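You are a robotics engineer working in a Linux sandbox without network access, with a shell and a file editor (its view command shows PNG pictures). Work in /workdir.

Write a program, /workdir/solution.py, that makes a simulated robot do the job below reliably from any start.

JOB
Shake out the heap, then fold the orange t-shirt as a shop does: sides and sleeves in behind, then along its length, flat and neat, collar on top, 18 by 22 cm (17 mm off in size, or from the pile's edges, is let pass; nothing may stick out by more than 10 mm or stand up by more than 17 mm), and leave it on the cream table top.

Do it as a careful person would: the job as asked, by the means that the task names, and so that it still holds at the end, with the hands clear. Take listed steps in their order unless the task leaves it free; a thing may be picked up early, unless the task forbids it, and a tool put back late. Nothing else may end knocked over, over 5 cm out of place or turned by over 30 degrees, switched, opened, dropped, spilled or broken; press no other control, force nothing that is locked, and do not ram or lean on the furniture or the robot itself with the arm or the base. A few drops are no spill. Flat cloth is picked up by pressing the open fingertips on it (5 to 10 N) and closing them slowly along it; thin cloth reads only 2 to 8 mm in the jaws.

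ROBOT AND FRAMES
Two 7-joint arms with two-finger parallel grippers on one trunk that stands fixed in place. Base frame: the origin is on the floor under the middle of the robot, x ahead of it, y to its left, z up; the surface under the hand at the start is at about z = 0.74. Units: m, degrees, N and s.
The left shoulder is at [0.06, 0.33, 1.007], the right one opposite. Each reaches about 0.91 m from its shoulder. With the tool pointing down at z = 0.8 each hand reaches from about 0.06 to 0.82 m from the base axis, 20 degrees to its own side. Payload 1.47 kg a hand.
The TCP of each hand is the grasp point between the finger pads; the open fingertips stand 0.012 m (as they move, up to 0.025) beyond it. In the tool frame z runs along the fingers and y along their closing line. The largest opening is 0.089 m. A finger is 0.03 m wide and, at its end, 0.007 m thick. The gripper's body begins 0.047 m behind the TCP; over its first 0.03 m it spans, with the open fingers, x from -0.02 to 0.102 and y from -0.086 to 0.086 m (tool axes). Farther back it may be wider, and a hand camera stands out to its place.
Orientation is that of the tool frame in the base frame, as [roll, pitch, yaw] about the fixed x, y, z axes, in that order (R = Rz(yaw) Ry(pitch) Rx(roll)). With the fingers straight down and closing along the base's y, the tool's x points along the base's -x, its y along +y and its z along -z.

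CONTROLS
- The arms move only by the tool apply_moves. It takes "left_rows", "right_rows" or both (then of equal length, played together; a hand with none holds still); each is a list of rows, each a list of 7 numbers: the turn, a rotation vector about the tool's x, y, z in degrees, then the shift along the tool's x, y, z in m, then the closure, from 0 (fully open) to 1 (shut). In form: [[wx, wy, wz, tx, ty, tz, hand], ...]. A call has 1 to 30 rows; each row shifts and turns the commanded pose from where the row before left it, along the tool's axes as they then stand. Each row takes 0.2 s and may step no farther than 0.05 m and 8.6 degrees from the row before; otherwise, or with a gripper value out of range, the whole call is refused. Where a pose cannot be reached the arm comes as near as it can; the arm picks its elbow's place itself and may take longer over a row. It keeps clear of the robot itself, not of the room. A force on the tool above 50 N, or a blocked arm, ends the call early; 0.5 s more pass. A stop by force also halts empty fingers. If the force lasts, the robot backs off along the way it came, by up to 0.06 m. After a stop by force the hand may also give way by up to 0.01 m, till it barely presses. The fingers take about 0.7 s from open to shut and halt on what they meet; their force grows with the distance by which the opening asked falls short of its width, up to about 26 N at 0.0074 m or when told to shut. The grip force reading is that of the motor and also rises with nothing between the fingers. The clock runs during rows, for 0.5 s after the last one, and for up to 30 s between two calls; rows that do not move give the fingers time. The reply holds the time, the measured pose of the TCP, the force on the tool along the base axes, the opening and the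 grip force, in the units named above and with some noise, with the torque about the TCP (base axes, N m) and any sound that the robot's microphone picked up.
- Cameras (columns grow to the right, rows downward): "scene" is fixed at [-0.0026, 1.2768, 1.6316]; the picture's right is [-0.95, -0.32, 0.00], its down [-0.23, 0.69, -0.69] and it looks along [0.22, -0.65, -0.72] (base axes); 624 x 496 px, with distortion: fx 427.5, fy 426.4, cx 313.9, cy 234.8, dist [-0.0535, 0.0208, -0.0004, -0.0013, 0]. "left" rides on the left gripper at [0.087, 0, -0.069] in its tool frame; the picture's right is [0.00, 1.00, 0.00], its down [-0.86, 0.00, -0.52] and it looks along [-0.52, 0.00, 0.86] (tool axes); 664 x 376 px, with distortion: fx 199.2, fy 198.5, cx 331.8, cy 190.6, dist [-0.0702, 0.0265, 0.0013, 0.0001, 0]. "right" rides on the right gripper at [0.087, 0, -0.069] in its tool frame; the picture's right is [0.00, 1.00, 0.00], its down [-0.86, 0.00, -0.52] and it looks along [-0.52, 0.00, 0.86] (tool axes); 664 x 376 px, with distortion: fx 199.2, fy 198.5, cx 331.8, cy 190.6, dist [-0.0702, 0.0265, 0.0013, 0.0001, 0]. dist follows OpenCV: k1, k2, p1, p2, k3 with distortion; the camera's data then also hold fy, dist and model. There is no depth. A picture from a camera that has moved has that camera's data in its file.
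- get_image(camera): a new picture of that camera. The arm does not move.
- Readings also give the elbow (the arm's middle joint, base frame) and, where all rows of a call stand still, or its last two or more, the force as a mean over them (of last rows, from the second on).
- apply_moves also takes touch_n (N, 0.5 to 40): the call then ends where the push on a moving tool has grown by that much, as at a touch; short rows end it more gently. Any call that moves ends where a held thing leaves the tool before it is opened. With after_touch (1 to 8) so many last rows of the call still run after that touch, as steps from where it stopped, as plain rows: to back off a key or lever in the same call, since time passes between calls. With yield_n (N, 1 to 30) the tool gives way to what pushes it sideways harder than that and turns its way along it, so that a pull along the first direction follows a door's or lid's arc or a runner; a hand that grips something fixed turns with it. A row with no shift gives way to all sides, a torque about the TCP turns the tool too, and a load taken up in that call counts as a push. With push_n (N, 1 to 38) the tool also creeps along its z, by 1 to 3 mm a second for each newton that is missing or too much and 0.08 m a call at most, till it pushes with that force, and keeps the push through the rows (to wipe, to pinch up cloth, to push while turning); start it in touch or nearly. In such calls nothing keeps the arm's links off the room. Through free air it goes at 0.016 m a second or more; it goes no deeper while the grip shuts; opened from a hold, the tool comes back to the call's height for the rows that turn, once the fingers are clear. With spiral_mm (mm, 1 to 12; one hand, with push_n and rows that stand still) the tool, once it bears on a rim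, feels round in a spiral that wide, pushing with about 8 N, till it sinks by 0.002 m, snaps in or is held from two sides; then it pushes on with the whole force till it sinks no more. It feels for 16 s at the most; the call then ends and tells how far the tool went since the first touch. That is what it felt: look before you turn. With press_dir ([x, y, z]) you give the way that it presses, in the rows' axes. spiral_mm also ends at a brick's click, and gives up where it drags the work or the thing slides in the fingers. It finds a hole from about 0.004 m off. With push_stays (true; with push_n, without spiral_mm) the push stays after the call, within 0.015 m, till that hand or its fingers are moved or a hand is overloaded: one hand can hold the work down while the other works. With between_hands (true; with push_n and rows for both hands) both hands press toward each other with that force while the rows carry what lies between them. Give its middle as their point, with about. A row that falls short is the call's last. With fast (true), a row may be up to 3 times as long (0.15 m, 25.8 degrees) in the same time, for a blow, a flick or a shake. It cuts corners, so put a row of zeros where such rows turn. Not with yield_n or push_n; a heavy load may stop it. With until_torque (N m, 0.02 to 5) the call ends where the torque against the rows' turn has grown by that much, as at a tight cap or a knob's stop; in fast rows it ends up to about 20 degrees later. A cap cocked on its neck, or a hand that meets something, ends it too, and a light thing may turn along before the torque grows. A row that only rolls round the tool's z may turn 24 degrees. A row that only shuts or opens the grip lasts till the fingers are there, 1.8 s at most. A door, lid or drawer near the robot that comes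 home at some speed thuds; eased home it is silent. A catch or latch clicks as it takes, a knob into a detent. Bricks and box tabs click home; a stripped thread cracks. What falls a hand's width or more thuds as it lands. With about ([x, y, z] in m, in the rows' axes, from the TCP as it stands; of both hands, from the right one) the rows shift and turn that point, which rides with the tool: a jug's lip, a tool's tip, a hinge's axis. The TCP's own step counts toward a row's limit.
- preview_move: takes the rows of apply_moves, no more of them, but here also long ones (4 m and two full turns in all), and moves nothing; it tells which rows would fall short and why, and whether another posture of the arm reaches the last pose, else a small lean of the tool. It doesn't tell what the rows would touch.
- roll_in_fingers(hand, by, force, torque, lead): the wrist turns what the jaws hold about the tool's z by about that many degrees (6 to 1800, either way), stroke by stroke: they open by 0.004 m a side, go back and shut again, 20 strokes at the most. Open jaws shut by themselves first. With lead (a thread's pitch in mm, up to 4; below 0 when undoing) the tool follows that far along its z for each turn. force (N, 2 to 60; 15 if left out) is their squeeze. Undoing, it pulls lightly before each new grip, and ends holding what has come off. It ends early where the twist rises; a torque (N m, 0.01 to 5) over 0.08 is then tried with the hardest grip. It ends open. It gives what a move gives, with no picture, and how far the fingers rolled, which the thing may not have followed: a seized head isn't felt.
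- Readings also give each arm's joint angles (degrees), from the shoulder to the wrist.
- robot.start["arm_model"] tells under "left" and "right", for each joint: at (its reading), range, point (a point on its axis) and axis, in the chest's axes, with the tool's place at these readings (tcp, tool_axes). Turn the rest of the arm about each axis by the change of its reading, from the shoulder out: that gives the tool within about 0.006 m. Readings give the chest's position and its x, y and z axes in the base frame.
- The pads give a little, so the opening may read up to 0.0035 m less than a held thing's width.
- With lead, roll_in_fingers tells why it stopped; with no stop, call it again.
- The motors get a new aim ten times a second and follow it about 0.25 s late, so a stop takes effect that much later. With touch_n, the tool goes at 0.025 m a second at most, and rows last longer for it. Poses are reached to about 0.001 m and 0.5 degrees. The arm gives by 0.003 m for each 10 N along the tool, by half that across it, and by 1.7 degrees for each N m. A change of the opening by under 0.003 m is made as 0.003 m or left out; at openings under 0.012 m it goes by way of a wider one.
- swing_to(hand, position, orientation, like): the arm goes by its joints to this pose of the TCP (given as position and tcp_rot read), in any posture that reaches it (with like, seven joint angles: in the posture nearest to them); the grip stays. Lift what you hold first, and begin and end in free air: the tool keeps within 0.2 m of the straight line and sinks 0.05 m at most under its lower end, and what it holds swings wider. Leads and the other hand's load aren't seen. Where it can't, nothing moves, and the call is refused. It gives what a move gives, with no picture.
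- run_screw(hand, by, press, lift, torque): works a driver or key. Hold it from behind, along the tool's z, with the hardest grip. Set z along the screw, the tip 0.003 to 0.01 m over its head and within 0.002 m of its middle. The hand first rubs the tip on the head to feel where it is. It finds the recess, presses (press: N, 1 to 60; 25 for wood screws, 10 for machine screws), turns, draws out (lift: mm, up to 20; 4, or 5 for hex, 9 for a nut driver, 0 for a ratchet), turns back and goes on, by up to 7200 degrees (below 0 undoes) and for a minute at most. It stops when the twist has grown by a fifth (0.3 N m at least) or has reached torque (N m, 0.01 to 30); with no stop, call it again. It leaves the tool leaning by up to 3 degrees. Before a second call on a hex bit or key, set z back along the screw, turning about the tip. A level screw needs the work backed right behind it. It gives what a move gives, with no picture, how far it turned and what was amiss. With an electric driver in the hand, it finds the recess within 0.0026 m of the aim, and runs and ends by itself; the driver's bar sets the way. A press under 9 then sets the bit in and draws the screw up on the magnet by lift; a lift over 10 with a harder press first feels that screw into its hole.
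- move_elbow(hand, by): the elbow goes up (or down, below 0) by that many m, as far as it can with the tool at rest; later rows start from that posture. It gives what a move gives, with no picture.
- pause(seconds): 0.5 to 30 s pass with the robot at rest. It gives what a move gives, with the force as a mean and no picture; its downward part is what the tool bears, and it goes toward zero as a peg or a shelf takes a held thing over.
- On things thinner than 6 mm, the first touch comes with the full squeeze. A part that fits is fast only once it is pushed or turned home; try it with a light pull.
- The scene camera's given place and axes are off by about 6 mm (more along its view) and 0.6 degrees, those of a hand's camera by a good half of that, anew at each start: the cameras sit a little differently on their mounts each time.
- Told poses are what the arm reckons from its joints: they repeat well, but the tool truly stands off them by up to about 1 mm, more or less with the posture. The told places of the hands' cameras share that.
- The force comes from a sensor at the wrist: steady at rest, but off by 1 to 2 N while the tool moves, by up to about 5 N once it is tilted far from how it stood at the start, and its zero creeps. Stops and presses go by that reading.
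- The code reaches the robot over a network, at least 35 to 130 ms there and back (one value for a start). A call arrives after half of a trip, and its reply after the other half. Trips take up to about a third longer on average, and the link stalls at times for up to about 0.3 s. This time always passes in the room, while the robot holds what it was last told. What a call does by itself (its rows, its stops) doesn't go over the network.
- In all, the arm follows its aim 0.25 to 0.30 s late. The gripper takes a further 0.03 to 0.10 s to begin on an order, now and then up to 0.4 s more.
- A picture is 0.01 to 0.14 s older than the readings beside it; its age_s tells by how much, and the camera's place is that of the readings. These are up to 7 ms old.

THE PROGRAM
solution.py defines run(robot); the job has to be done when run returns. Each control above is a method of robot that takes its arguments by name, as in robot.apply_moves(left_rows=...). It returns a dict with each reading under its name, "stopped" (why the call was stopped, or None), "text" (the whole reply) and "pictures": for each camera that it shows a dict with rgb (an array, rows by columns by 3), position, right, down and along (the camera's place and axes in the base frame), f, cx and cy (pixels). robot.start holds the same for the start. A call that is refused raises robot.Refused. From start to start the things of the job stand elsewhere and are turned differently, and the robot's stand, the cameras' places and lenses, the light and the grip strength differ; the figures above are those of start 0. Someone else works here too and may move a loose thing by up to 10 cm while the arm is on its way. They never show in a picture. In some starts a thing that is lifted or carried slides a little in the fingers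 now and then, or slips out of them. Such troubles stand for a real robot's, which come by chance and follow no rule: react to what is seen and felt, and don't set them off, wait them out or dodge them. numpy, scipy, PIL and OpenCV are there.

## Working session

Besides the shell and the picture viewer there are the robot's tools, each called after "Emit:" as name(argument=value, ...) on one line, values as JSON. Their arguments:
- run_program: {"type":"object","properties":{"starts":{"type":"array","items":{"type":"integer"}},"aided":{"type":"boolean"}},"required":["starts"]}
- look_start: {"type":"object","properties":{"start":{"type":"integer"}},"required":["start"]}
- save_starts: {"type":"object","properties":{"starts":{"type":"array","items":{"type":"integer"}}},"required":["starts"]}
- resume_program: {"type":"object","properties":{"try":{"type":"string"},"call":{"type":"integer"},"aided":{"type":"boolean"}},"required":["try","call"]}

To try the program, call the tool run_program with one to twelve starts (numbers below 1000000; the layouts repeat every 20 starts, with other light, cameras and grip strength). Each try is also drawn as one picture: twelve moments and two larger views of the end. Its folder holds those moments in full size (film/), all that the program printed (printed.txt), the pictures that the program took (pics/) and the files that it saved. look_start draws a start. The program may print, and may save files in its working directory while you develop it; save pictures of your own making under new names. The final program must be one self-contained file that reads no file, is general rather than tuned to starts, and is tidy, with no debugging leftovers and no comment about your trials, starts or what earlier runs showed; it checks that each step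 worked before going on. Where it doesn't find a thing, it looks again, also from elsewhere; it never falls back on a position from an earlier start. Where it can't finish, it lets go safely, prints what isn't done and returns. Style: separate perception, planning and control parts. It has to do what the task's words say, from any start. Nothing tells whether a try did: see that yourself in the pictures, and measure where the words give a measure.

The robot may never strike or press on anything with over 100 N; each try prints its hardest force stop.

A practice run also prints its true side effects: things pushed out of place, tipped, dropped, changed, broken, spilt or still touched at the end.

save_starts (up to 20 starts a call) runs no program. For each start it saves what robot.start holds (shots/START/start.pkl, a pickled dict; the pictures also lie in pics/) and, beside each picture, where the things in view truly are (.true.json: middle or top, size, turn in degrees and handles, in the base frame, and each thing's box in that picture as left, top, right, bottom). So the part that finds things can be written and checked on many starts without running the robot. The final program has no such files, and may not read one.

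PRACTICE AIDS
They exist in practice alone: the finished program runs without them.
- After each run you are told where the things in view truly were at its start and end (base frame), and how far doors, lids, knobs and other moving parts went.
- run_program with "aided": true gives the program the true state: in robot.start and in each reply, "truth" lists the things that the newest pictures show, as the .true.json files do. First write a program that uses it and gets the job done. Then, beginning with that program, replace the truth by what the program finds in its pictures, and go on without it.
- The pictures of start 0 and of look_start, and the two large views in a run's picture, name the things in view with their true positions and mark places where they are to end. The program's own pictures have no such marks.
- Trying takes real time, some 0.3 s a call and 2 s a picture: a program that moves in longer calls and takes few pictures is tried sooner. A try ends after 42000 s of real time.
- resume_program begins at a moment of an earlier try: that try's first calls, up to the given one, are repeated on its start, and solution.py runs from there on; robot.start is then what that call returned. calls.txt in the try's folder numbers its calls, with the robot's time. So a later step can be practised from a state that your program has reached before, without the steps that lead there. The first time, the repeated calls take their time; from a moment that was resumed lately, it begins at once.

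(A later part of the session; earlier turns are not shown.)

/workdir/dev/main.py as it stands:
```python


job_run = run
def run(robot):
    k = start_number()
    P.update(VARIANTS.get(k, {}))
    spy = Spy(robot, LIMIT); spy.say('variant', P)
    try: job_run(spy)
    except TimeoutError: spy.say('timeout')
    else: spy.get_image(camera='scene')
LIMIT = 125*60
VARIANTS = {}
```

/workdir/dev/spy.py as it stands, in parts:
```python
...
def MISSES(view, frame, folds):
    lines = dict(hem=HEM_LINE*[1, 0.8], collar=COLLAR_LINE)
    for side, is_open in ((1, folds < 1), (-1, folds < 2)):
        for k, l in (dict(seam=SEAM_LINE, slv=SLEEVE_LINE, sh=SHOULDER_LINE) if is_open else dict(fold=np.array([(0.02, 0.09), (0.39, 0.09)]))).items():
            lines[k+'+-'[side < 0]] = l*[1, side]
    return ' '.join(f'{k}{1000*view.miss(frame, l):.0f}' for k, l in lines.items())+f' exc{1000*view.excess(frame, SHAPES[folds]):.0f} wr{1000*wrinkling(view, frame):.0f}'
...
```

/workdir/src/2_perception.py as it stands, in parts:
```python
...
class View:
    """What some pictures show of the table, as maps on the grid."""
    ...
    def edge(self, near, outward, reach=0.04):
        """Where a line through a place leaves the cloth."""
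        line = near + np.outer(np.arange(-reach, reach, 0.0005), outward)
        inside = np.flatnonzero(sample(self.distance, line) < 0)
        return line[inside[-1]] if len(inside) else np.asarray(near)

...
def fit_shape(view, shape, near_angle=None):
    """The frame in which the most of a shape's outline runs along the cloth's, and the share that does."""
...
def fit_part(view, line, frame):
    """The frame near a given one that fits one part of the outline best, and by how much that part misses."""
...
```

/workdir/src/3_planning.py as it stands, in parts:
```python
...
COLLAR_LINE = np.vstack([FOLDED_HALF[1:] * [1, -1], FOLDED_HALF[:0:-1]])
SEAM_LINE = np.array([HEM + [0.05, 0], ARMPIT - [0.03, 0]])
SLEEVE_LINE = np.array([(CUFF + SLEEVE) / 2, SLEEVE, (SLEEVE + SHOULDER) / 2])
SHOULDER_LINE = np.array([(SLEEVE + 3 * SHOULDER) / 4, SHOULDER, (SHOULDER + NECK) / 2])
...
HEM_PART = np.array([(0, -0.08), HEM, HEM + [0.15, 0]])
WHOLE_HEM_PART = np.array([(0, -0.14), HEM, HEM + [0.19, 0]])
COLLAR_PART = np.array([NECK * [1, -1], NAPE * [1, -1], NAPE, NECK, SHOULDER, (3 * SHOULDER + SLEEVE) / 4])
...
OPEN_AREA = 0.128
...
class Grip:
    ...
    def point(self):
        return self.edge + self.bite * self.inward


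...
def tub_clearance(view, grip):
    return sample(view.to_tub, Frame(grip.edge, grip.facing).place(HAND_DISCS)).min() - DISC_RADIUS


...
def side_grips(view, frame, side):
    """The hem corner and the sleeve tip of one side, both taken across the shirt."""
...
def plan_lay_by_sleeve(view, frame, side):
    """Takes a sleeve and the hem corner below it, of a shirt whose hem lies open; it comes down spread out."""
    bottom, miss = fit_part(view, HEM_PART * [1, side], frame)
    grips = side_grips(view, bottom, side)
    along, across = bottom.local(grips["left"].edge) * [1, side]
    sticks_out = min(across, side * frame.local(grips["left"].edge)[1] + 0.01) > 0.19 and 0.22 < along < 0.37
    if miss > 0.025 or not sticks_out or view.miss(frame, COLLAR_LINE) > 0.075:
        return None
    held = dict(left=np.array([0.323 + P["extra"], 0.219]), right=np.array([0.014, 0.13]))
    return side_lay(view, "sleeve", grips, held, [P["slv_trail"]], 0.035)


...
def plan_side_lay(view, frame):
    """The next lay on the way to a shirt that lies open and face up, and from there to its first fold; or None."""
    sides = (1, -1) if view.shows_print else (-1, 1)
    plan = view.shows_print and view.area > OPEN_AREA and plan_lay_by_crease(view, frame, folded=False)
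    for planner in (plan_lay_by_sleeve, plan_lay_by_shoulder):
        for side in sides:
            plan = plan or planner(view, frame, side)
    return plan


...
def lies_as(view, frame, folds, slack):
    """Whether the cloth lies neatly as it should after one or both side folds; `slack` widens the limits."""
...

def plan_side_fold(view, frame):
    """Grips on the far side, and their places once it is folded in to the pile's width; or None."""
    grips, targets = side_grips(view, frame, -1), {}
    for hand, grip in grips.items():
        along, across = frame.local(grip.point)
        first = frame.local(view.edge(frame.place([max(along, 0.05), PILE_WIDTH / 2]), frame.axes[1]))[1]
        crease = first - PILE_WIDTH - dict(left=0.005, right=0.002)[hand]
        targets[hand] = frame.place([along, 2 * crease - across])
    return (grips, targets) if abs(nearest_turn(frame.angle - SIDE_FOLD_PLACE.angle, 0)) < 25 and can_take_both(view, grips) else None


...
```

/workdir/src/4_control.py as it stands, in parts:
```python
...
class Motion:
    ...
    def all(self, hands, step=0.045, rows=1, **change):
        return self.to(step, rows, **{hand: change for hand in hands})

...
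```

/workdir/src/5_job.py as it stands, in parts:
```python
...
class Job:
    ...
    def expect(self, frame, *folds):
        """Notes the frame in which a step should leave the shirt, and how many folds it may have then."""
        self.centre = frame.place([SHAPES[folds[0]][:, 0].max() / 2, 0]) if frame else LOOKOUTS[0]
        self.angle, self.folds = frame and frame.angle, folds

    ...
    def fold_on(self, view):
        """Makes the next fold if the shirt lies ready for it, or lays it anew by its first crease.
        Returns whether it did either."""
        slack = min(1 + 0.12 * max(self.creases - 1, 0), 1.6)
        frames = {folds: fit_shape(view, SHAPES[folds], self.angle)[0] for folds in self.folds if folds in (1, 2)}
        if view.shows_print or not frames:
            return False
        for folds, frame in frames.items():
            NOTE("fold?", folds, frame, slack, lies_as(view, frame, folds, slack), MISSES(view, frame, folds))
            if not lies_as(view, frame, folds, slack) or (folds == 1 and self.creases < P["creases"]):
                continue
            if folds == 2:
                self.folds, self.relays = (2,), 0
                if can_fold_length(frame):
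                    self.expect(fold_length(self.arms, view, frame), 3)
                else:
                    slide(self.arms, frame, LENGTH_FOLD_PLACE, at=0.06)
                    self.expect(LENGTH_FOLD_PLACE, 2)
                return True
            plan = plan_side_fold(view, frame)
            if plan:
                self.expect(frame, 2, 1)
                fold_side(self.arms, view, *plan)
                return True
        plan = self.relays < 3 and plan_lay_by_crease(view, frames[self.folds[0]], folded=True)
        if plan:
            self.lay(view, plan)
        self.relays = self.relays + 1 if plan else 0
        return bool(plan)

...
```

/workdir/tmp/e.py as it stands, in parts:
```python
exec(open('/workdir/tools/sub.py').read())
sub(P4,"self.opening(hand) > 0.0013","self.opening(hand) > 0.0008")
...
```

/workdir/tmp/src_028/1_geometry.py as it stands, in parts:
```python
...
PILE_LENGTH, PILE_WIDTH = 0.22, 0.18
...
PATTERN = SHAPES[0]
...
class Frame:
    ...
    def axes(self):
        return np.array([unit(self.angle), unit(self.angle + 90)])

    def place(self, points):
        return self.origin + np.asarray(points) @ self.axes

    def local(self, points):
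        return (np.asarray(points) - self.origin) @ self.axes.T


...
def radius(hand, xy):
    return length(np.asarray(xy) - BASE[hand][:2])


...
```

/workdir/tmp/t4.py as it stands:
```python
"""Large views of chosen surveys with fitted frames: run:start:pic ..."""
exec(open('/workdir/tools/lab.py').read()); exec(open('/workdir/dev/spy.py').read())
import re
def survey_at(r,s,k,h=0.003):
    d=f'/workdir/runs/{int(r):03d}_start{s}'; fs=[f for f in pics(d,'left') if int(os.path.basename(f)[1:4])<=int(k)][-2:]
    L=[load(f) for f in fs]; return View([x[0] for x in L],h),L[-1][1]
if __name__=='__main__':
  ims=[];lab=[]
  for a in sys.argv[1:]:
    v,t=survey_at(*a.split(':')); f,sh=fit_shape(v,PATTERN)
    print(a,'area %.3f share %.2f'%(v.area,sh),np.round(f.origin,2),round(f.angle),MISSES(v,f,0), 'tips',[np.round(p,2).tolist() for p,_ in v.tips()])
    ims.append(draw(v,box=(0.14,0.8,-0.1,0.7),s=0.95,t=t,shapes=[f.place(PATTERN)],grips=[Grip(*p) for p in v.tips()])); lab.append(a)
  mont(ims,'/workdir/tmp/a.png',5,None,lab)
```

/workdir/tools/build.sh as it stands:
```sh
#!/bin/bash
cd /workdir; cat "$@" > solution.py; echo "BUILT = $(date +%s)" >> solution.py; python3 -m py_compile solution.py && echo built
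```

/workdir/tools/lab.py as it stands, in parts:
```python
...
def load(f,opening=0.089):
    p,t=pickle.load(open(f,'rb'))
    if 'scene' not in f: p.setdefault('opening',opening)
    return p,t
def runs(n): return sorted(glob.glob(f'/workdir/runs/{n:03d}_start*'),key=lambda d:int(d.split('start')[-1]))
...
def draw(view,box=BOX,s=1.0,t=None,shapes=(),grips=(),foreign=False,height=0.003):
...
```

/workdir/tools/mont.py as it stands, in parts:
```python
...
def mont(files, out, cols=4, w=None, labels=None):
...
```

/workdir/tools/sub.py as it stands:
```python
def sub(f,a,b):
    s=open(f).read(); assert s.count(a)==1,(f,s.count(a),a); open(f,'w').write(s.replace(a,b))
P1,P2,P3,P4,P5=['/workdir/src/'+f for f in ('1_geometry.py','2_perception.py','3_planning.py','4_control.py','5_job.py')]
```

View /workdir/tmp/a.png

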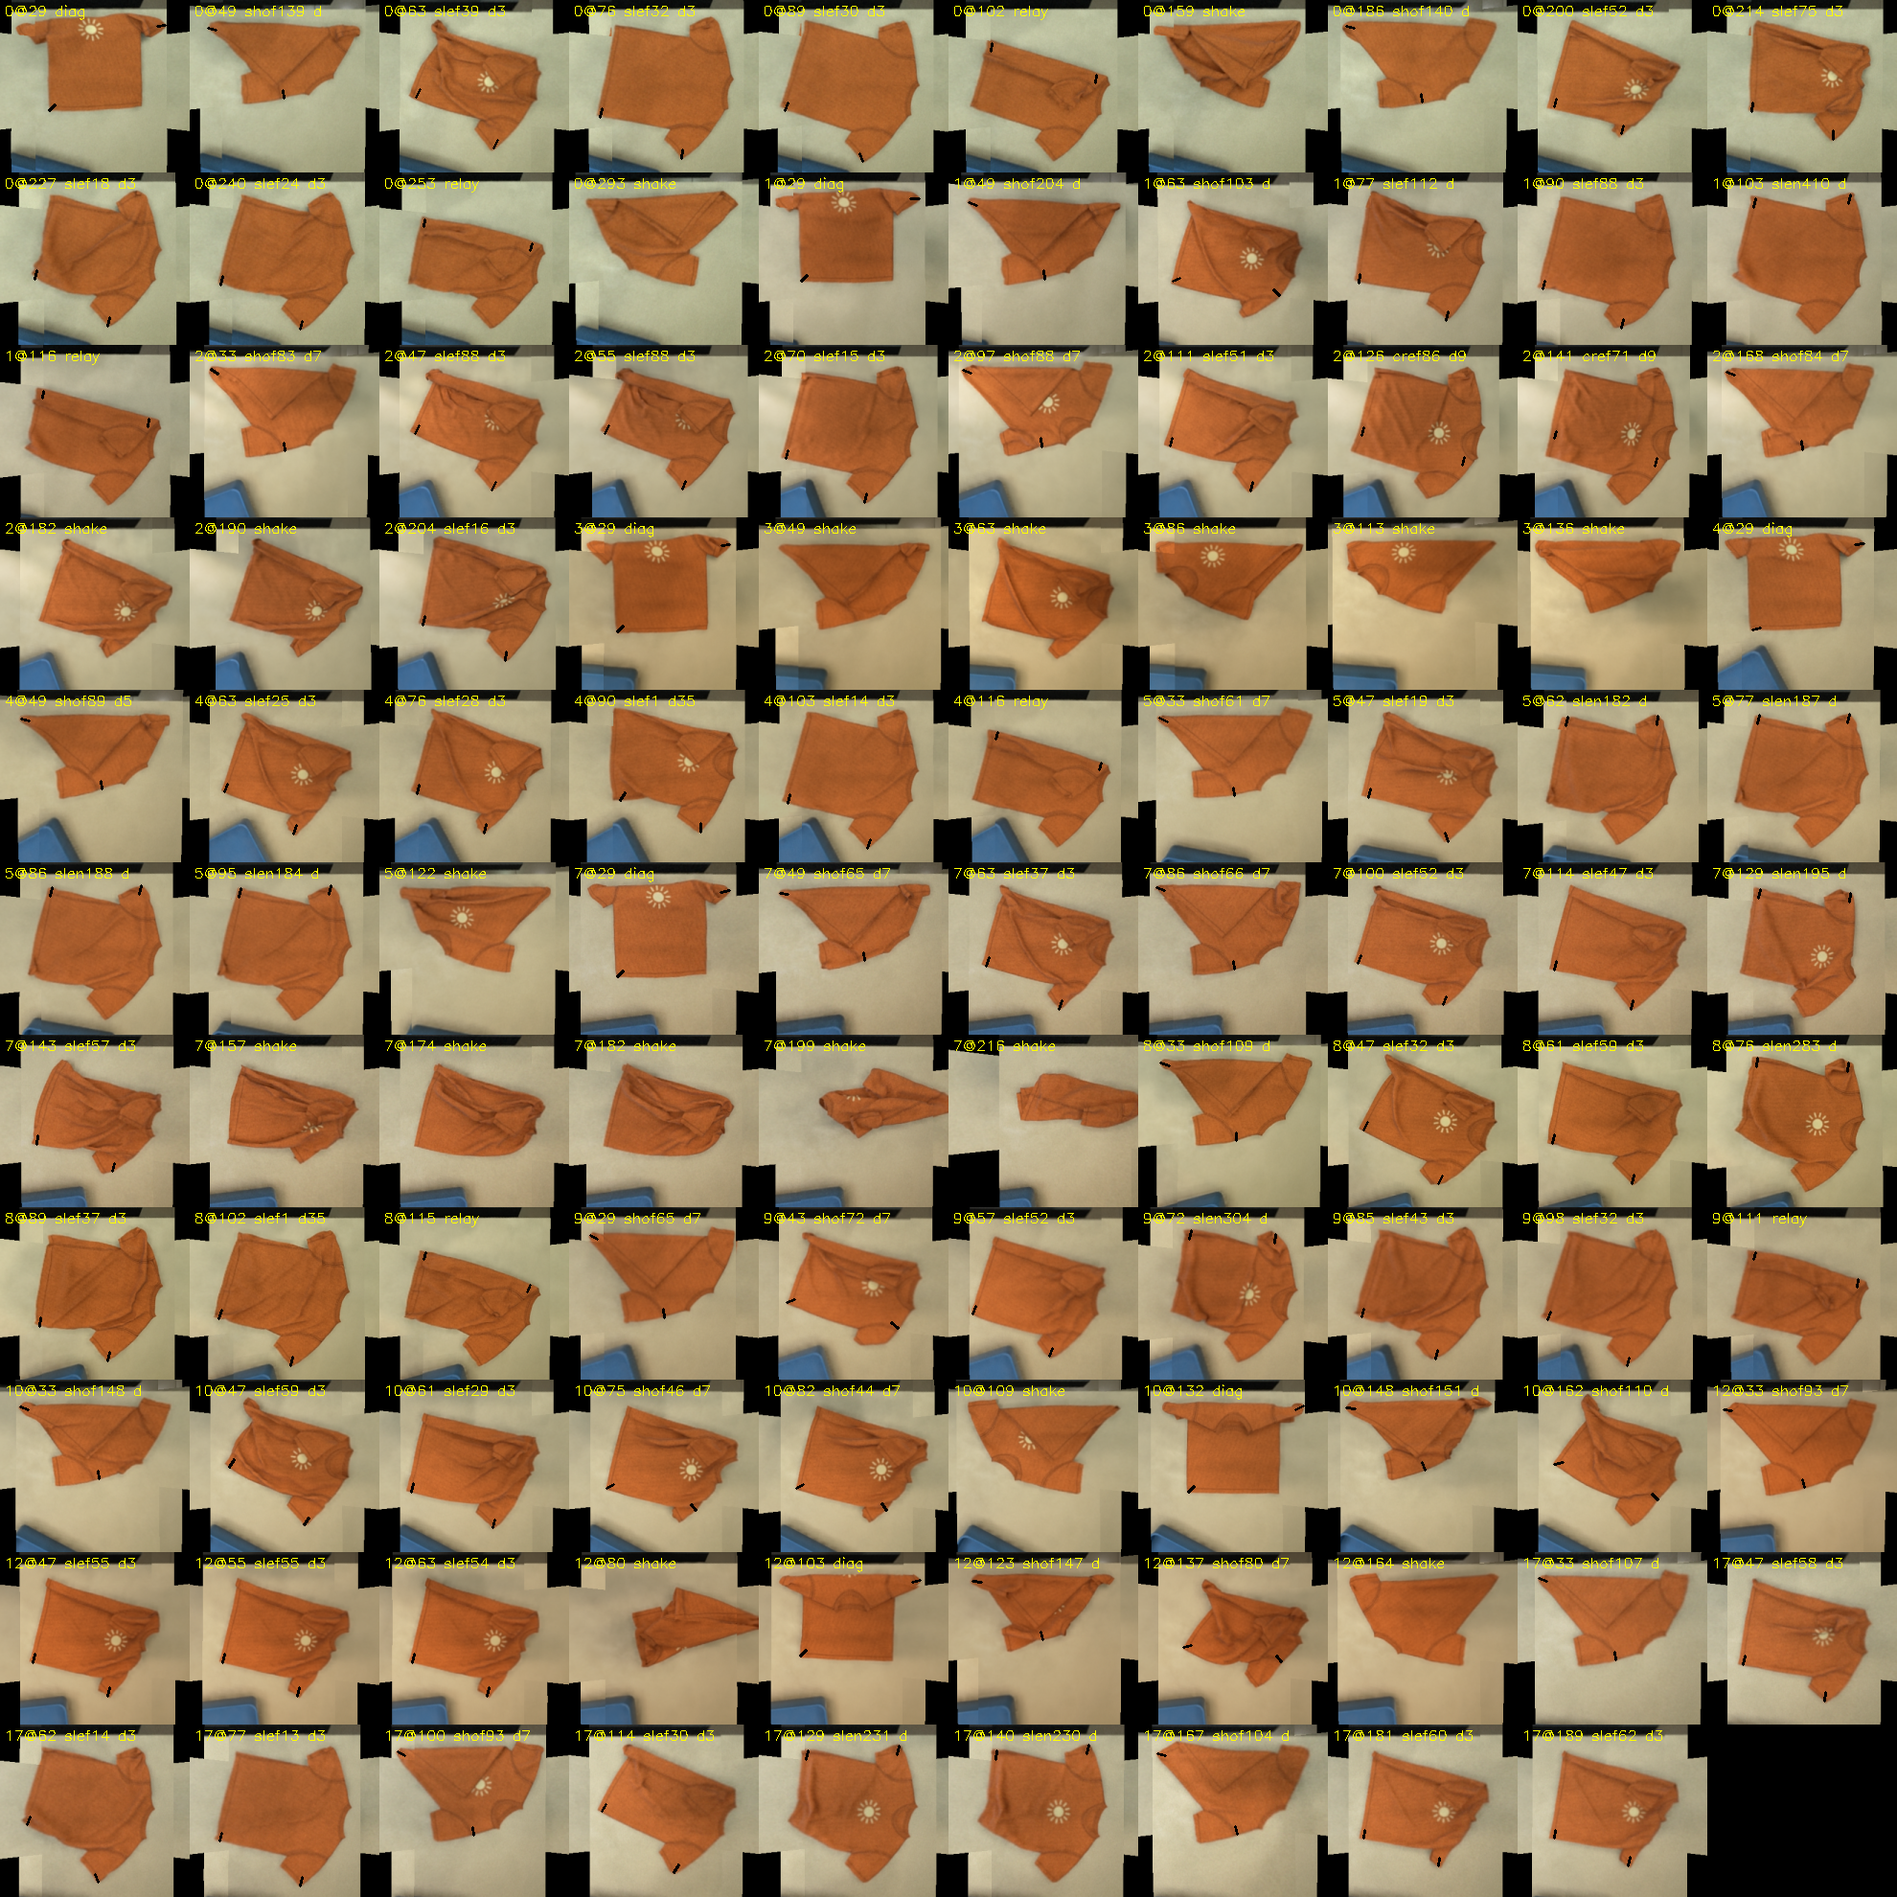

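```bash
cd /workdir; cat > tmp/t6.py <<'EOF'
exec(open('/workdir/tmp/t4.py').read().split("if __name__")[0])
ims=[];lab=[]
for a in sys.argv[1:]:
    v,t=survey_at(*a.split(':')); f,sh=fit_shape(v,PATTERN,75); side=-1
    bottom, miss = fit_part(v, HEM_PART * [1, side], f)
    grips = side_grips(v, bottom, side)
    along, across = bottom.local(grips["left"].edge) * [1, side]
    print(a,'area %.3f'%v.area,'miss %.3f along %.3f across %.3f'%(miss,along,across),'collar %.3f'%v.miss(f,COLLAR_LINE),[ (round(tub_clearance(v,g),3),round(radius(h,g.point),3)) for h,g in grips.items()],MISSES(v,f,0))
    b2,m2=fit_part(v,WHOLE_HEM_PART*[1,-1],f); c2,m3=fit_part(v,COLLAR_PART*[1,-1],f); print('   crease misses',round(m2,3),round(m3,3))
    ims.append(draw(v,box=(0.14,0.8,-0.1,0.7),s=0.95,t=t,shapes=[f.place(PATTERN),bottom.place(HEM_PART*[1,side])],grips=grips.values())); lab.append(a)
mont(ims,'/workdir/tmp/a.png',5,None,lab)
EOF
python3 tmp/t6.py 25:5:62 25:5:77 25:1:103 25:7:129 25:8:76 25:9:72 25:17:129 25:2:126 25:2:182 25:3:63
```

```text
25:5:62 area 0.137 miss 0.007 along 0.269 across 0.249 collar 0.010 [(np.float64(-0.032), 0.603), (np.float64(0.067), 0.624)] hem16 collar10 seam+5 slv+14 sh+3 seam-18 slv-32 sh-15 exc30 wr59
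   crease misses 0.008 0.006
25:5:77 area 0.143 miss 0.007 along 0.299 across 0.250 collar 0.007 [(np.float64(-0.036), 0.613), (np.float64(0.07), 0.62)] hem6 collar7 seam+5 slv+11 sh+2 seam-16 slv-16 sh-6 exc21 wr45
   crease misses 0.008 0.005
25:1:103 area 0.150 miss 0.026 along 0.320 across 0.261 collar 0.003 [(np.float64(0.196), 0.636), (np.float64(0.118), 0.605)] hem3 collar3 seam+6 slv+10 sh+6 seam-13 slv-8 sh-6 exc21 wr40
   crease misses 0.028 0.003
25:7:129 area 0.127 miss 0.005 along 0.271 across 0.257 collar 0.034 [(np.float64(0.018), 0.603), (np.float64(0.076), 0.633)] hem38 collar34 seam+4 slv+17 sh+25 seam-25 slv-27 sh-3 exc46 wr53
   crease misses 0.006 0.012
25:8:76 area 0.138 miss 0.029 along 0.279 across 0.281 collar 0.004 [(np.float64(0.005), 0.615), (np.float64(0.158), 0.589)] hem23 collar4 seam+4 slv+18 sh+4 seam-34 slv-13 sh-4 exc41 wr54
   crease misses 0.029 0.002
25:9:72 area 0.135 miss 0.015 along 0.277 across 0.272 collar 0.003 [(np.float64(0.076), 0.605), (np.float64(0.043), 0.623)] hem33 collar3 seam+6 slv+35 sh+5 seam-15 slv-12 sh-4 exc38 wr65
   crease misses 0.021 0.004
25:17:129 area 0.138 miss 0.027 along 0.283 across 0.286 collar 0.004 [(np.float64(0.011), 0.619), (np.float64(0.157), 0.6)] hem27 collar4 seam+3 slv+5 sh+3 seam-34 slv-5 sh-2 exc41 wr67
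   crease misses 0.035 0.002
25:2:126 area 0.141 miss 0.004 along 0.297 across 0.240 collar 0.014 [(np.float64(0.072), 0.604), (np.float64(0.032), 0.599)] hem7 collar14 seam+5 slv+15 sh+13 seam-4 slv-23 sh-2 exc19 wr45
   crease misses 0.004 0.004
25:2:182 area 0.106 miss 0.004 along 0.265 across 0.206 collar 0.075 [(np.float64(0.115), 0.555), (np.float64(0.03), 0.633)] hem2 collar75 seam+4 slv+99 sh+24 seam-43 slv-98 sh-80 exc80 wr58
   crease misses 0.007 0.011
25:3:63 area 0.113 miss 0.003 along 0.284 across 0.210 collar 0.050 [(np.float64(0.095), 0.561), (np.float64(0.078), 0.617)] hem4 collar50 seam+2 slv+89 sh+7 seam-41 slv-84 sh-58 exc61 wr71
   crease misses 0.016 0.014
```

View /workdir/tmp/a.png

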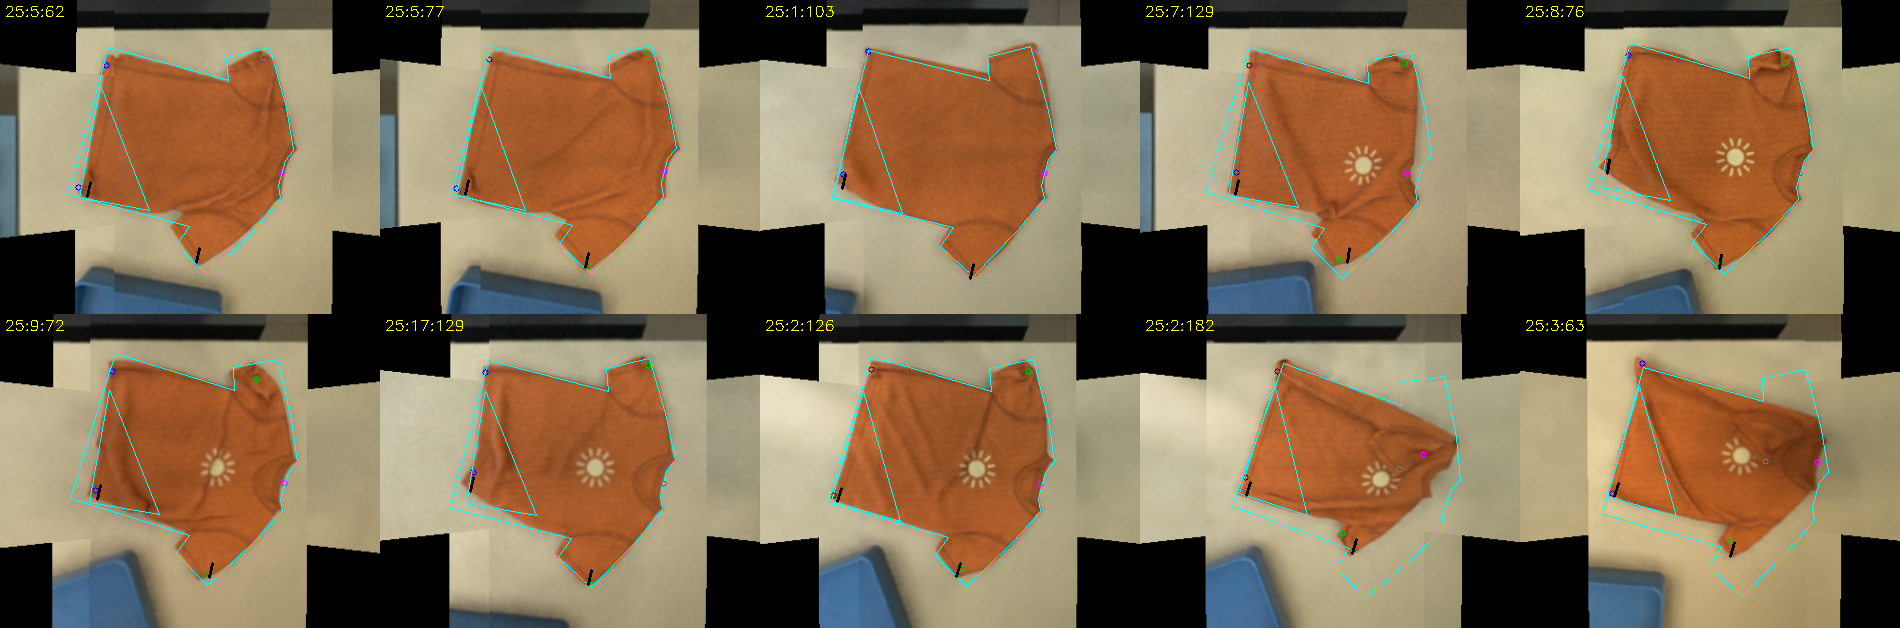

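```bash
cd /workdir; grep -n "def plan_side_fold" -A22 tmp/src_028/3_planning.py; grep -n "def lies_as" -A18 tmp/src_028/3_planning.py; grep -n "def fold_side" -A14 tmp/src_028/4_control.py; grep -n "def fold_on" -A40 tmp/src_028/5_job.py; grep -n "_PLACE =" tmp/src_028/3_planning.py
```

```text
231:def plan_side_fold(view, frame, side):
232-    """Grips on one side, and their places and heights once it is folded in; the second fold follows the first."""
233-    grips, targets = side_grips(view, frame, side), {}
234-    for hand, grip in grips.items():
235-        along, across = frame.local(grip.point)
236-        crease = PILE_WIDTH / 2 + dict(left=0.005, right=0.002)[hand]
237-        if side < 0:
238-            first = view.edge(frame.place([max(along, 0.03), PILE_WIDTH / 2]), frame.axes[1])
239-            crease += PILE_WIDTH / 2 - frame.local(first)[1]
240-        targets[hand] = frame.place([along, 2 * side * crease - across])
241-    return grips, targets, dict(left=0.009 if side > 0 else 0.014, right=0.011)
242-
243-
244-def shoulder_grips(view, frame):
245-    """Both corners of the strip's collar end; the wrists lean apart to make room for the left camera."""
246-    along, across = frame.axes
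247-    return {hand: Grip(view.edge(frame.place([0.425, 0.069 * side]), along, 0.02), -along, 0.04,
248-                       nearest_turn(frame.angle - 90, 0), -8 * side * across) for hand, side in zip(HANDS, (1, -1))}
249-
250-
251-def can_fold_length(frame):
252-    return (radius("right", frame.place([0.41, -0.07])) < 0.755 and radius("left", frame.place([0.41, 0.07])) > 0.24
253-            and abs(nearest_turn(frame.angle - LENGTH_FOLD_PLACE.angle, 0)) < 10
213:def lies_as(view, frame, folds, slack):
214-    """Whether the cloth lies neatly as it should after so many folds; `slack` widens the limits."""
215-    limits = [(HEM_LINE * [1, 0.8], 0.011 + 0.004 * folds), (COLLAR_LINE, 0.012 + 0.005 * folds)]
216-    for side, is_open in ((1, folds < 1), (-1, folds < 2)):
217-        lines = ([(SEAM_LINE, 0.013), (SLEEVE_LINE, 0.02), (SHOULDER_LINE, 0.013)] if is_open else [(CREASE_LINE, 0.017)])
218-        limits += [(line * [1, side], limit + 0.003 * folds * is_open) for line, limit in lines]
219-    if folds == 0:
220-        limits += [(np.array([HEM - [0, 0.03], HEM - [0, 0.008]]) * [1, side], 0.012) for side in (1, -1)]
221-    return (all(view.miss(frame, line) < slack * limit for line, limit in limits)
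222-            and view.excess(frame, SHAPES[folds]) < slack * 0.025
223-            and (folds > 0 or wrinkling(view, frame) < slack * 0.029))
224-
225-
226-def can_fold_sides(view, frame, sides):
227-    return (abs(nearest_turn(frame.angle - SIDE_FOLD_PLACE.angle, 0)) < 25
228-            and all(can_take_both(view, side_grips(view, frame, side)) for side in sides))
229-
230-
231-def plan_side_fold(view, frame, side):
330:def fold_side(arms, view, grips, targets, heights):
331-    pinch(arms, grips, view)
332-    arc = [{hand: dict(xy=grip.point + (1 - np.cos(t)) / 2 * (targets[hand] - grip.point), lean=UPRIGHT,
333-                       z=heights[hand] * min(1, 2 * t / np.pi) + 0.4 * np.sin(t) * length(targets[hand] - grip.point))
334-            for hand, grip in grips.items()} for t in np.linspace(0, np.pi, 11)[1:]]
335-    carry(arms, arc[:6], grips)
336-    carry(arms, arc[6:], grips)
337-    release(arms, {hand: grip.inward for hand, grip in grips.items()}, sweep=0.015)
338-
339-
340-def slide(arms, frame, goal, at):
341-    """Presses the right hand's fingertips on the folded shirt and draws it over the table into another frame."""
342-    turn = nearest_turn(goal.angle - frame.angle, 0)
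343-    if not arms.travel(right=dict(xy=frame.place([at, 0]), z=0.1, facing=nearest_turn(frame.angle, 45),
344-                                  lean=UPRIGHT, width=OPEN)):
36:    def fold_on(self, view):
37-        """Makes the next fold if the shirt lies ready for it, and returns whether it did."""
38-        slack = min(1 + 0.15 * max(self.flat_lays - 1, 0) + 0.2 * self.setbacks, 1.7)
39-        for folds in (count for count in self.folds if count < 3 and not view.shows_print):
40-            frame = fit_shape(view, SHAPES[folds], self.angle)[0]
41-            NOTE("fold?", folds, frame, slack, lies_as(view, frame, folds, slack), MISSES(view, frame, folds))
42-            if not lies_as(view, frame, folds, slack):
43-                continue
44-            if folds < 2 and can_fold_sides(view, frame, (1, -1)[folds:]):
45-                self.expect(frame, folds + 1, folds)
46-                fold_side(self.arms, view, *plan_side_fold(view, frame, (1, -1)[folds]))
47-                return True
48-            if folds == 2:
49-                self.folds = (2,)
50-                if can_fold_length(frame):
51-                    self.expect(fold_length(self.arms, view, frame), 3)
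52-                else:
53-                    slide(self.arms, frame, LENGTH_FOLD_PLACE, at=0.06)
54-                    self.expect(LENGTH_FOLD_PLACE, 2)
55-                return True
56-        return False
57-
58-    def lay_out(self, view):
59-        """Brings the shirt a step nearer to lying flat on its face."""
60-        self.setbacks += max(self.folds, default=0) > 0
61-        frames = [fit_shape(view, PATTERN, angle)[0] for angle in dict.fromkeys([self.angle, None]) if view.area > 0.055]
62-        for frame in frames if self.lays < 7 and self.misses < 3 else ():
63-            side_lay, diagonal = plan_side_lay(view, frame), plan_diagonal(view, frame)
64-            if side_lay:
65-                NOTE("side lay", side_lay.by_sleeve, frame, side_lay.goal)
66-                self.expect(side_lay.goal, 0)
67-                lay_by_side(self.arms, view, side_lay)
68-                self.flat_lays += side_lay.by_sleeve
69-                self.shakes = 0
70-            elif diagonal:
71-                NOTE("diagonal", frame)
72-                self.expect(None)
73-                pinch(self.arms, diagonal, view)
74-                spread(self.arms)
75-            else:
76-                continue
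6:SIDE_FOLD_PLACE = Frame(np.array([0.388, 0.12]), 75.0)
7:LENGTH_FOLD_PLACE = Frame(np.array([0.312, -0.097]), 75.0)
```

```bash
cd /workdir; cat > tmp/e1.py <<'EOF'
exec(open('/workdir/tools/sub.py').read())
sub(P3,"""    if miss > 0.025 or not sticks_out""","""    if miss > 0.032 or not sticks_out""")
sub(P3,'''    """The next lay on the way to a shirt that lies open and face up, and from there to its first fold; or None."""
    sides = (1, -1) if view.shows_print else (-1, 1)
''','''    """The next lay on the way to a shirt that lies open, or from there to its first fold; or None."""
''')
sub(P3,"""        for side in sides:
            plan = plan or""","""        for side in (-1, 1):
            plan = plan or""")
sub(P3,'''def lies_as(view, frame, folds, slack):
    """Whether the cloth lies neatly as it should after one or both side folds; `slack` widens the limits."""
''','''def lies_as(view, frame, folds, slack):
    """Whether the cloth lies as it should after so many side folds; `slack` widens the limits.
    Of the open shirt only the near side has to be true, as the rest can be laid anew by the first crease."""
    if folds == 0:
        limits = [(HEM_PART[1:], 0.012), (HEM_PART[:2] + [(0, 0.1), (0, -0.01)], 0.014), (SEAM_LINE, 0.014),
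                  (SLEEVE_LINE, 0.036), (SHOULDER_LINE, 0.016), (COLLAR_LINE, 0.016)]
        return view.area > OPEN_AREA and all(view.miss(frame, line) < slack * limit for line, limit in limits)
''')
sub(P3,'''def plan_side_fold(view, frame):
    """Grips on the far side, and their places once it is folded in to the pile's width; or None."""
    grips, targets = side_grips(view, frame, -1), {}
    for hand, grip in grips.items():
        along, across = frame.local(grip.point)
        first = frame.local(view.edge(frame.place([max(along, 0.05), PILE_WIDTH / 2]), frame.axes[1]))[1]
        crease = first - PILE_WIDTH - dict(left=0.005, right=0.002)[hand]
        targets[hand] = frame.place([along, 2 * crease - across])
''','''def plan_side_fold(view, frame, side):
    """Grips on one side, and their places once it is folded in; or None. The far crease follows the near one."""
    grips, targets = side_grips(view, frame, side), {}
    for hand, grip in grips.items():
        along, across = frame.local(grip.point)
        crease = PILE_WIDTH / 2
        if side < 0:
            crease = frame.local(view.edge(frame.place([max(along, 0.05), crease]), frame.axes[1]))[1] - PILE_WIDTH
        targets[hand] = frame.place([along, 2 * (crease + side * dict(left=0.005, right=0.002)[hand]) - across])
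''')
sub(P5,'''for folds in self.folds if folds in (1, 2)}
''','''for folds in self.folds if folds < 3}
''')
sub(P5,'''            plan = plan_side_fold(view, frame)
            if plan:
                self.expect(frame, 2, 1)
''','''            plan = plan_side_fold(view, frame, (1, -1)[folds])
            if plan:
                self.expect(frame, folds + 1, folds)
''')
sub(P5,'''        plan = self.relays < 3 and plan_lay_by_crease''','''        plan = self.folds[0] > 0 and self.relays < 3 and plan_lay_by_crease''')
EOF
python3 tmp/e1.py; tools/build.sh src/[1-5]_*.py dev/spy.py dev/main.py
cat > tmp/t7.py <<'EOF'
"""Offline: which open face-down states pass lies_as(0)."""
exec(open('/workdir/tools/lab.py').read()); exec(open('/workdir/dev/spy.py').read())
import re,time
ims=[];lab=[]
for r in sys.argv[1:]:
  for d in runs(int(r)):
    no=d.split('start')[-1]
    lines=open(d+'/log.txt').read().split('\n'); last=[]
    for i,l in enumerate(lines):
        m=re.match(r'(\d+) pic left',l)
        if m: last.append(int(m[1]))
        m=re.match(r'## state \(0,\) (\S+) (\w+)',l)
        if m and float(m[1])>0.124:
            L=[load(d+f'/p{k:03d}_left.pkl') for k in last[-2:]]; v=View([x[0] for x in L])
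            f=fit_shape(v,PATTERN,75)[0]; gr=None
            if v.shows_print:
                p=plan_side_lay(v,f); res=p.kind[:3]+('n' if p.grips['left'].point[0]<0.42 else 'f') if p else 'none'; gr=p and p.grips
            else:
                res='FOLD' if lies_as(v,f,0,1) else 'no'
                if res=='FOLD': p=plan_side_fold(v,f,1); gr=p and p[0]
                else: p=plan_side_lay(v,f); gr=p and p.grips
            print(r,no,last[-1],res,MISSES(v,f,0),flush=True)
            ims.append(draw(v,box=(0.16,0.76,-0.03,0.63),s=0.7,grips=gr.values() if gr else (),shapes=[f.place(PATTERN)])); lab.append(f'{r}:{no}@{last[-1]} {res}')
mont(ims,'/workdir/tmp/a.png',8,None,lab)
EOF
time python3 tmp/t7.py 25 28
```

```text
built
25 0 76 FOLD hem3 collar9 seam+4 slv+15 sh+6 seam-3 slv-6 sh-5 exc16 wr32
25 0 89 FOLD hem4 collar7 seam+4 slv+17 sh+5 seam-4 slv-10 sh-9 exc17 wr27
25 0 227 no hem31 collar5 seam+9 slv+16 sh+3 seam-17 slv-14 sh-2 exc33 wr51
25 0 240 no hem5 collar5 seam+7 slv+17 sh+5 seam-12 slv-11 sh-2 exc14 wr37
25 1 77 slef hem5 collar12 seam+50 slv+137 sh+55 seam-4 slv-8 sh-7 exc78 wr27
25 1 90 FOLD hem4 collar7 seam+5 slv+7 sh+4 seam-3 slv-23 sh-5 exc19 wr29
25 1 103 FOLD hem3 collar3 seam+6 slv+10 sh+6 seam-13 slv-8 sh-6 exc21 wr40
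25 4 90 slef hem4 collar6 seam+38 slv+137 sh+58 seam-18 slv-5 sh-4 exc77 wr39
25 4 103 FOLD hem4 collar5 seam+4 slv+5 sh+4 seam-4 slv-5 sh-4 exc8 wr36
25 8 89 no hem13 collar9 seam+3 slv+12 sh+1 seam-21 slv-29 sh-14 exc26 wr51
25 8 102 no hem4 collar4 seam+9 slv+11 sh+2 seam-11 slv-10 sh-3 exc14 wr48
25 9 85 no hem16 collar5 seam+6 slv+15 sh+3 seam-10 slv-21 sh-4 exc24 wr44
25 9 98 no hem10 collar7 seam+3 slv+15 sh+1 seam-2 slv-8 sh-2 exc17 wr35
28 2 73 no hem6 collar3 seam+18 slv+7 sh+4 seam-6 slv-28 sh-7 exc25 wr81
28 2 88 no hem5 collar3 seam+23 slv+6 sh+2 seam-8 slv-7 sh-3 exc27 wr77
28 2 101 no hem7 collar4 seam+23 slv+9 sh+4 seam-6 slv-10 sh-3 exc28 wr62
28 2 116 no hem8 collar4 seam+23 slv+8 sh+4 seam-12 slv-8 sh-3 exc28 wr67
28 2 129 no hem4 collar4 seam+17 slv+14 sh+4 seam-4 slv-10 sh-3 exc22 wr61
28 2 144 no hem3 collar4 seam+17 slv+19 sh+6 seam-6 slv-10 sh-2 exc22 wr63
28 5 68 FOLD hem3 collar3 seam+6 slv+10 sh+1 seam-4 slv-14 sh-2 exc20 wr39
28 5 85 no hem4 collar3 seam+11 slv+9 sh+6 seam-6 slv-7 sh-3 exc15 wr48
28 5 98 no hem3 collar3 seam+10 slv+10 sh+7 seam-8 slv-22 sh-5 exc20 wr44
28 5 113 no hem4 collar3 seam+14 slv+10 sh+7 seam-7 slv-8 sh-3 exc18 wr44
28 5 126 no hem6 collar3 seam+14 slv+12 sh+8 seam-10 slv-18 sh-4 exc19 wr43
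28 5 141 FOLD hem3 collar4 seam+8 slv+12 sh+7 seam-3 slv-7 sh-2 exc13 wr37
28 7 82 shon hem54 collar6 seam+6 slv+23 sh+3 seam-63 slv-9 sh-2 exc72 wr50
28 7 102 slef hem23 collar10 seam+22 slv+5 sh+7 seam-12 slv-7 sh-4 exc31 wr42
28 7 117 cref hem41 collar5 seam+35 slv+5 sh+4 seam-12 slv-4 sh-9 exc46 wr49
28 7 162 no hem5 collar28 seam+23 slv+85 sh+39 seam-2 slv-5 sh-12 exc54 wr31
28 11 93 no hem10 collar8 seam+12 slv+11 sh+4 seam-5 slv-17 sh-8 exc17 wr31
28 11 108 FOLD hem4 collar5 seam+5 slv+7 sh+5 seam-3 slv-11 sh-5 exc14 wr33
28 13 85 no hem9 collar14 seam+5 slv+11 sh+7 seam-10 slv-41 sh-16 exc32 wr49
28 13 98 no hem2 collar44 seam+5 slv+21 sh+21 seam-18 slv-48 sh-39 exc44 wr56
28 14 115 cref hem4 collar13 seam+5 slv+73 sh+6 seam-6 slv-36 sh-21 exc53 wr33
28 14 131 cref hem2 collar8 seam+15 slv+95 sh+7 seam-4 slv-3 sh-4 exc60 wr26
28 14 144 FOLD hem8 collar5 seam+6 slv+9 sh+4 seam-27 slv-18 sh-4 exc30 wr39
28 14 157 no hem17 collar4 seam+31 slv+4 sh+4 seam-23 slv-14 sh-2 exc36 wr44
28 15 102 no hem55 collar4 seam+21 slv+6 sh+3 seam-53 slv-8 sh-1 exc66 wr35
28 15 118 no hem4 collar5 seam+7 slv+14 sh+3 seam-4 slv-9 sh-5 exc14 wr39
28 15 133 no hem37 collar5 seam+13 slv+5 sh+5 seam-16 slv-14 sh-6 exc43 wr71
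28 15 146 no hem3 collar33 seam+5 slv+19 sh+15 seam-3 slv-28 sh-29 exc31 wr55
28 15 161 no hem42 collar4 seam+39 slv+13 sh+3 seam-18 slv-7 sh-3 exc50 wr61
28 18 86 no hem2 collar28 seam+6 slv+17 sh+21 seam-13 slv-70 sh-29 exc51 wr62
28 18 99 FOLD hem6 collar10 seam+8 slv+7 sh+6 seam-6 slv-16 sh-9 exc21 wr50
28 18 114 no hem1 collar60 seam+5 slv+25 sh+29 seam-29 slv-69 sh-62 exc71 wr92
28 18 162 slen hem33 collar5 seam+29 slv+4 sh+4 seam-25 slv-34 sh-2 exc48 wr54
28 19 61 slef hem20 collar6 seam+8 slv+8 sh+12 seam-38 slv-7 sh-2 exc41 wr38
28 19 76 cref hem15 collar28 seam+11 slv+7 sh+20 seam-8 slv-5 sh-24 exc27 wr62
28 19 91 no hem22 collar8 seam+31 slv+2 sh+3 seam-24 slv-8 sh-7 exc37 wr55
28 19 106 no hem4 collar65 seam+6 slv+23 sh+29 seam-9 slv-45 sh-66 exc80 wr73
28 19 126 cref hem9 collar7 seam+6 slv+5 sh+5 seam-6 slv-19 sh-6 exc15 wr42
28 19 139 no hem3 collar42 seam+6 slv+19 sh+23 seam-19 slv-45 sh-46 exc48 wr58
28 19 152 no hem1 collar55 seam+6 slv+23 sh+25 seam-22 slv-61 sh-54 exc59 wr69
real	1m3.970s
user	1m1.634s
sys	0m2.805s
```

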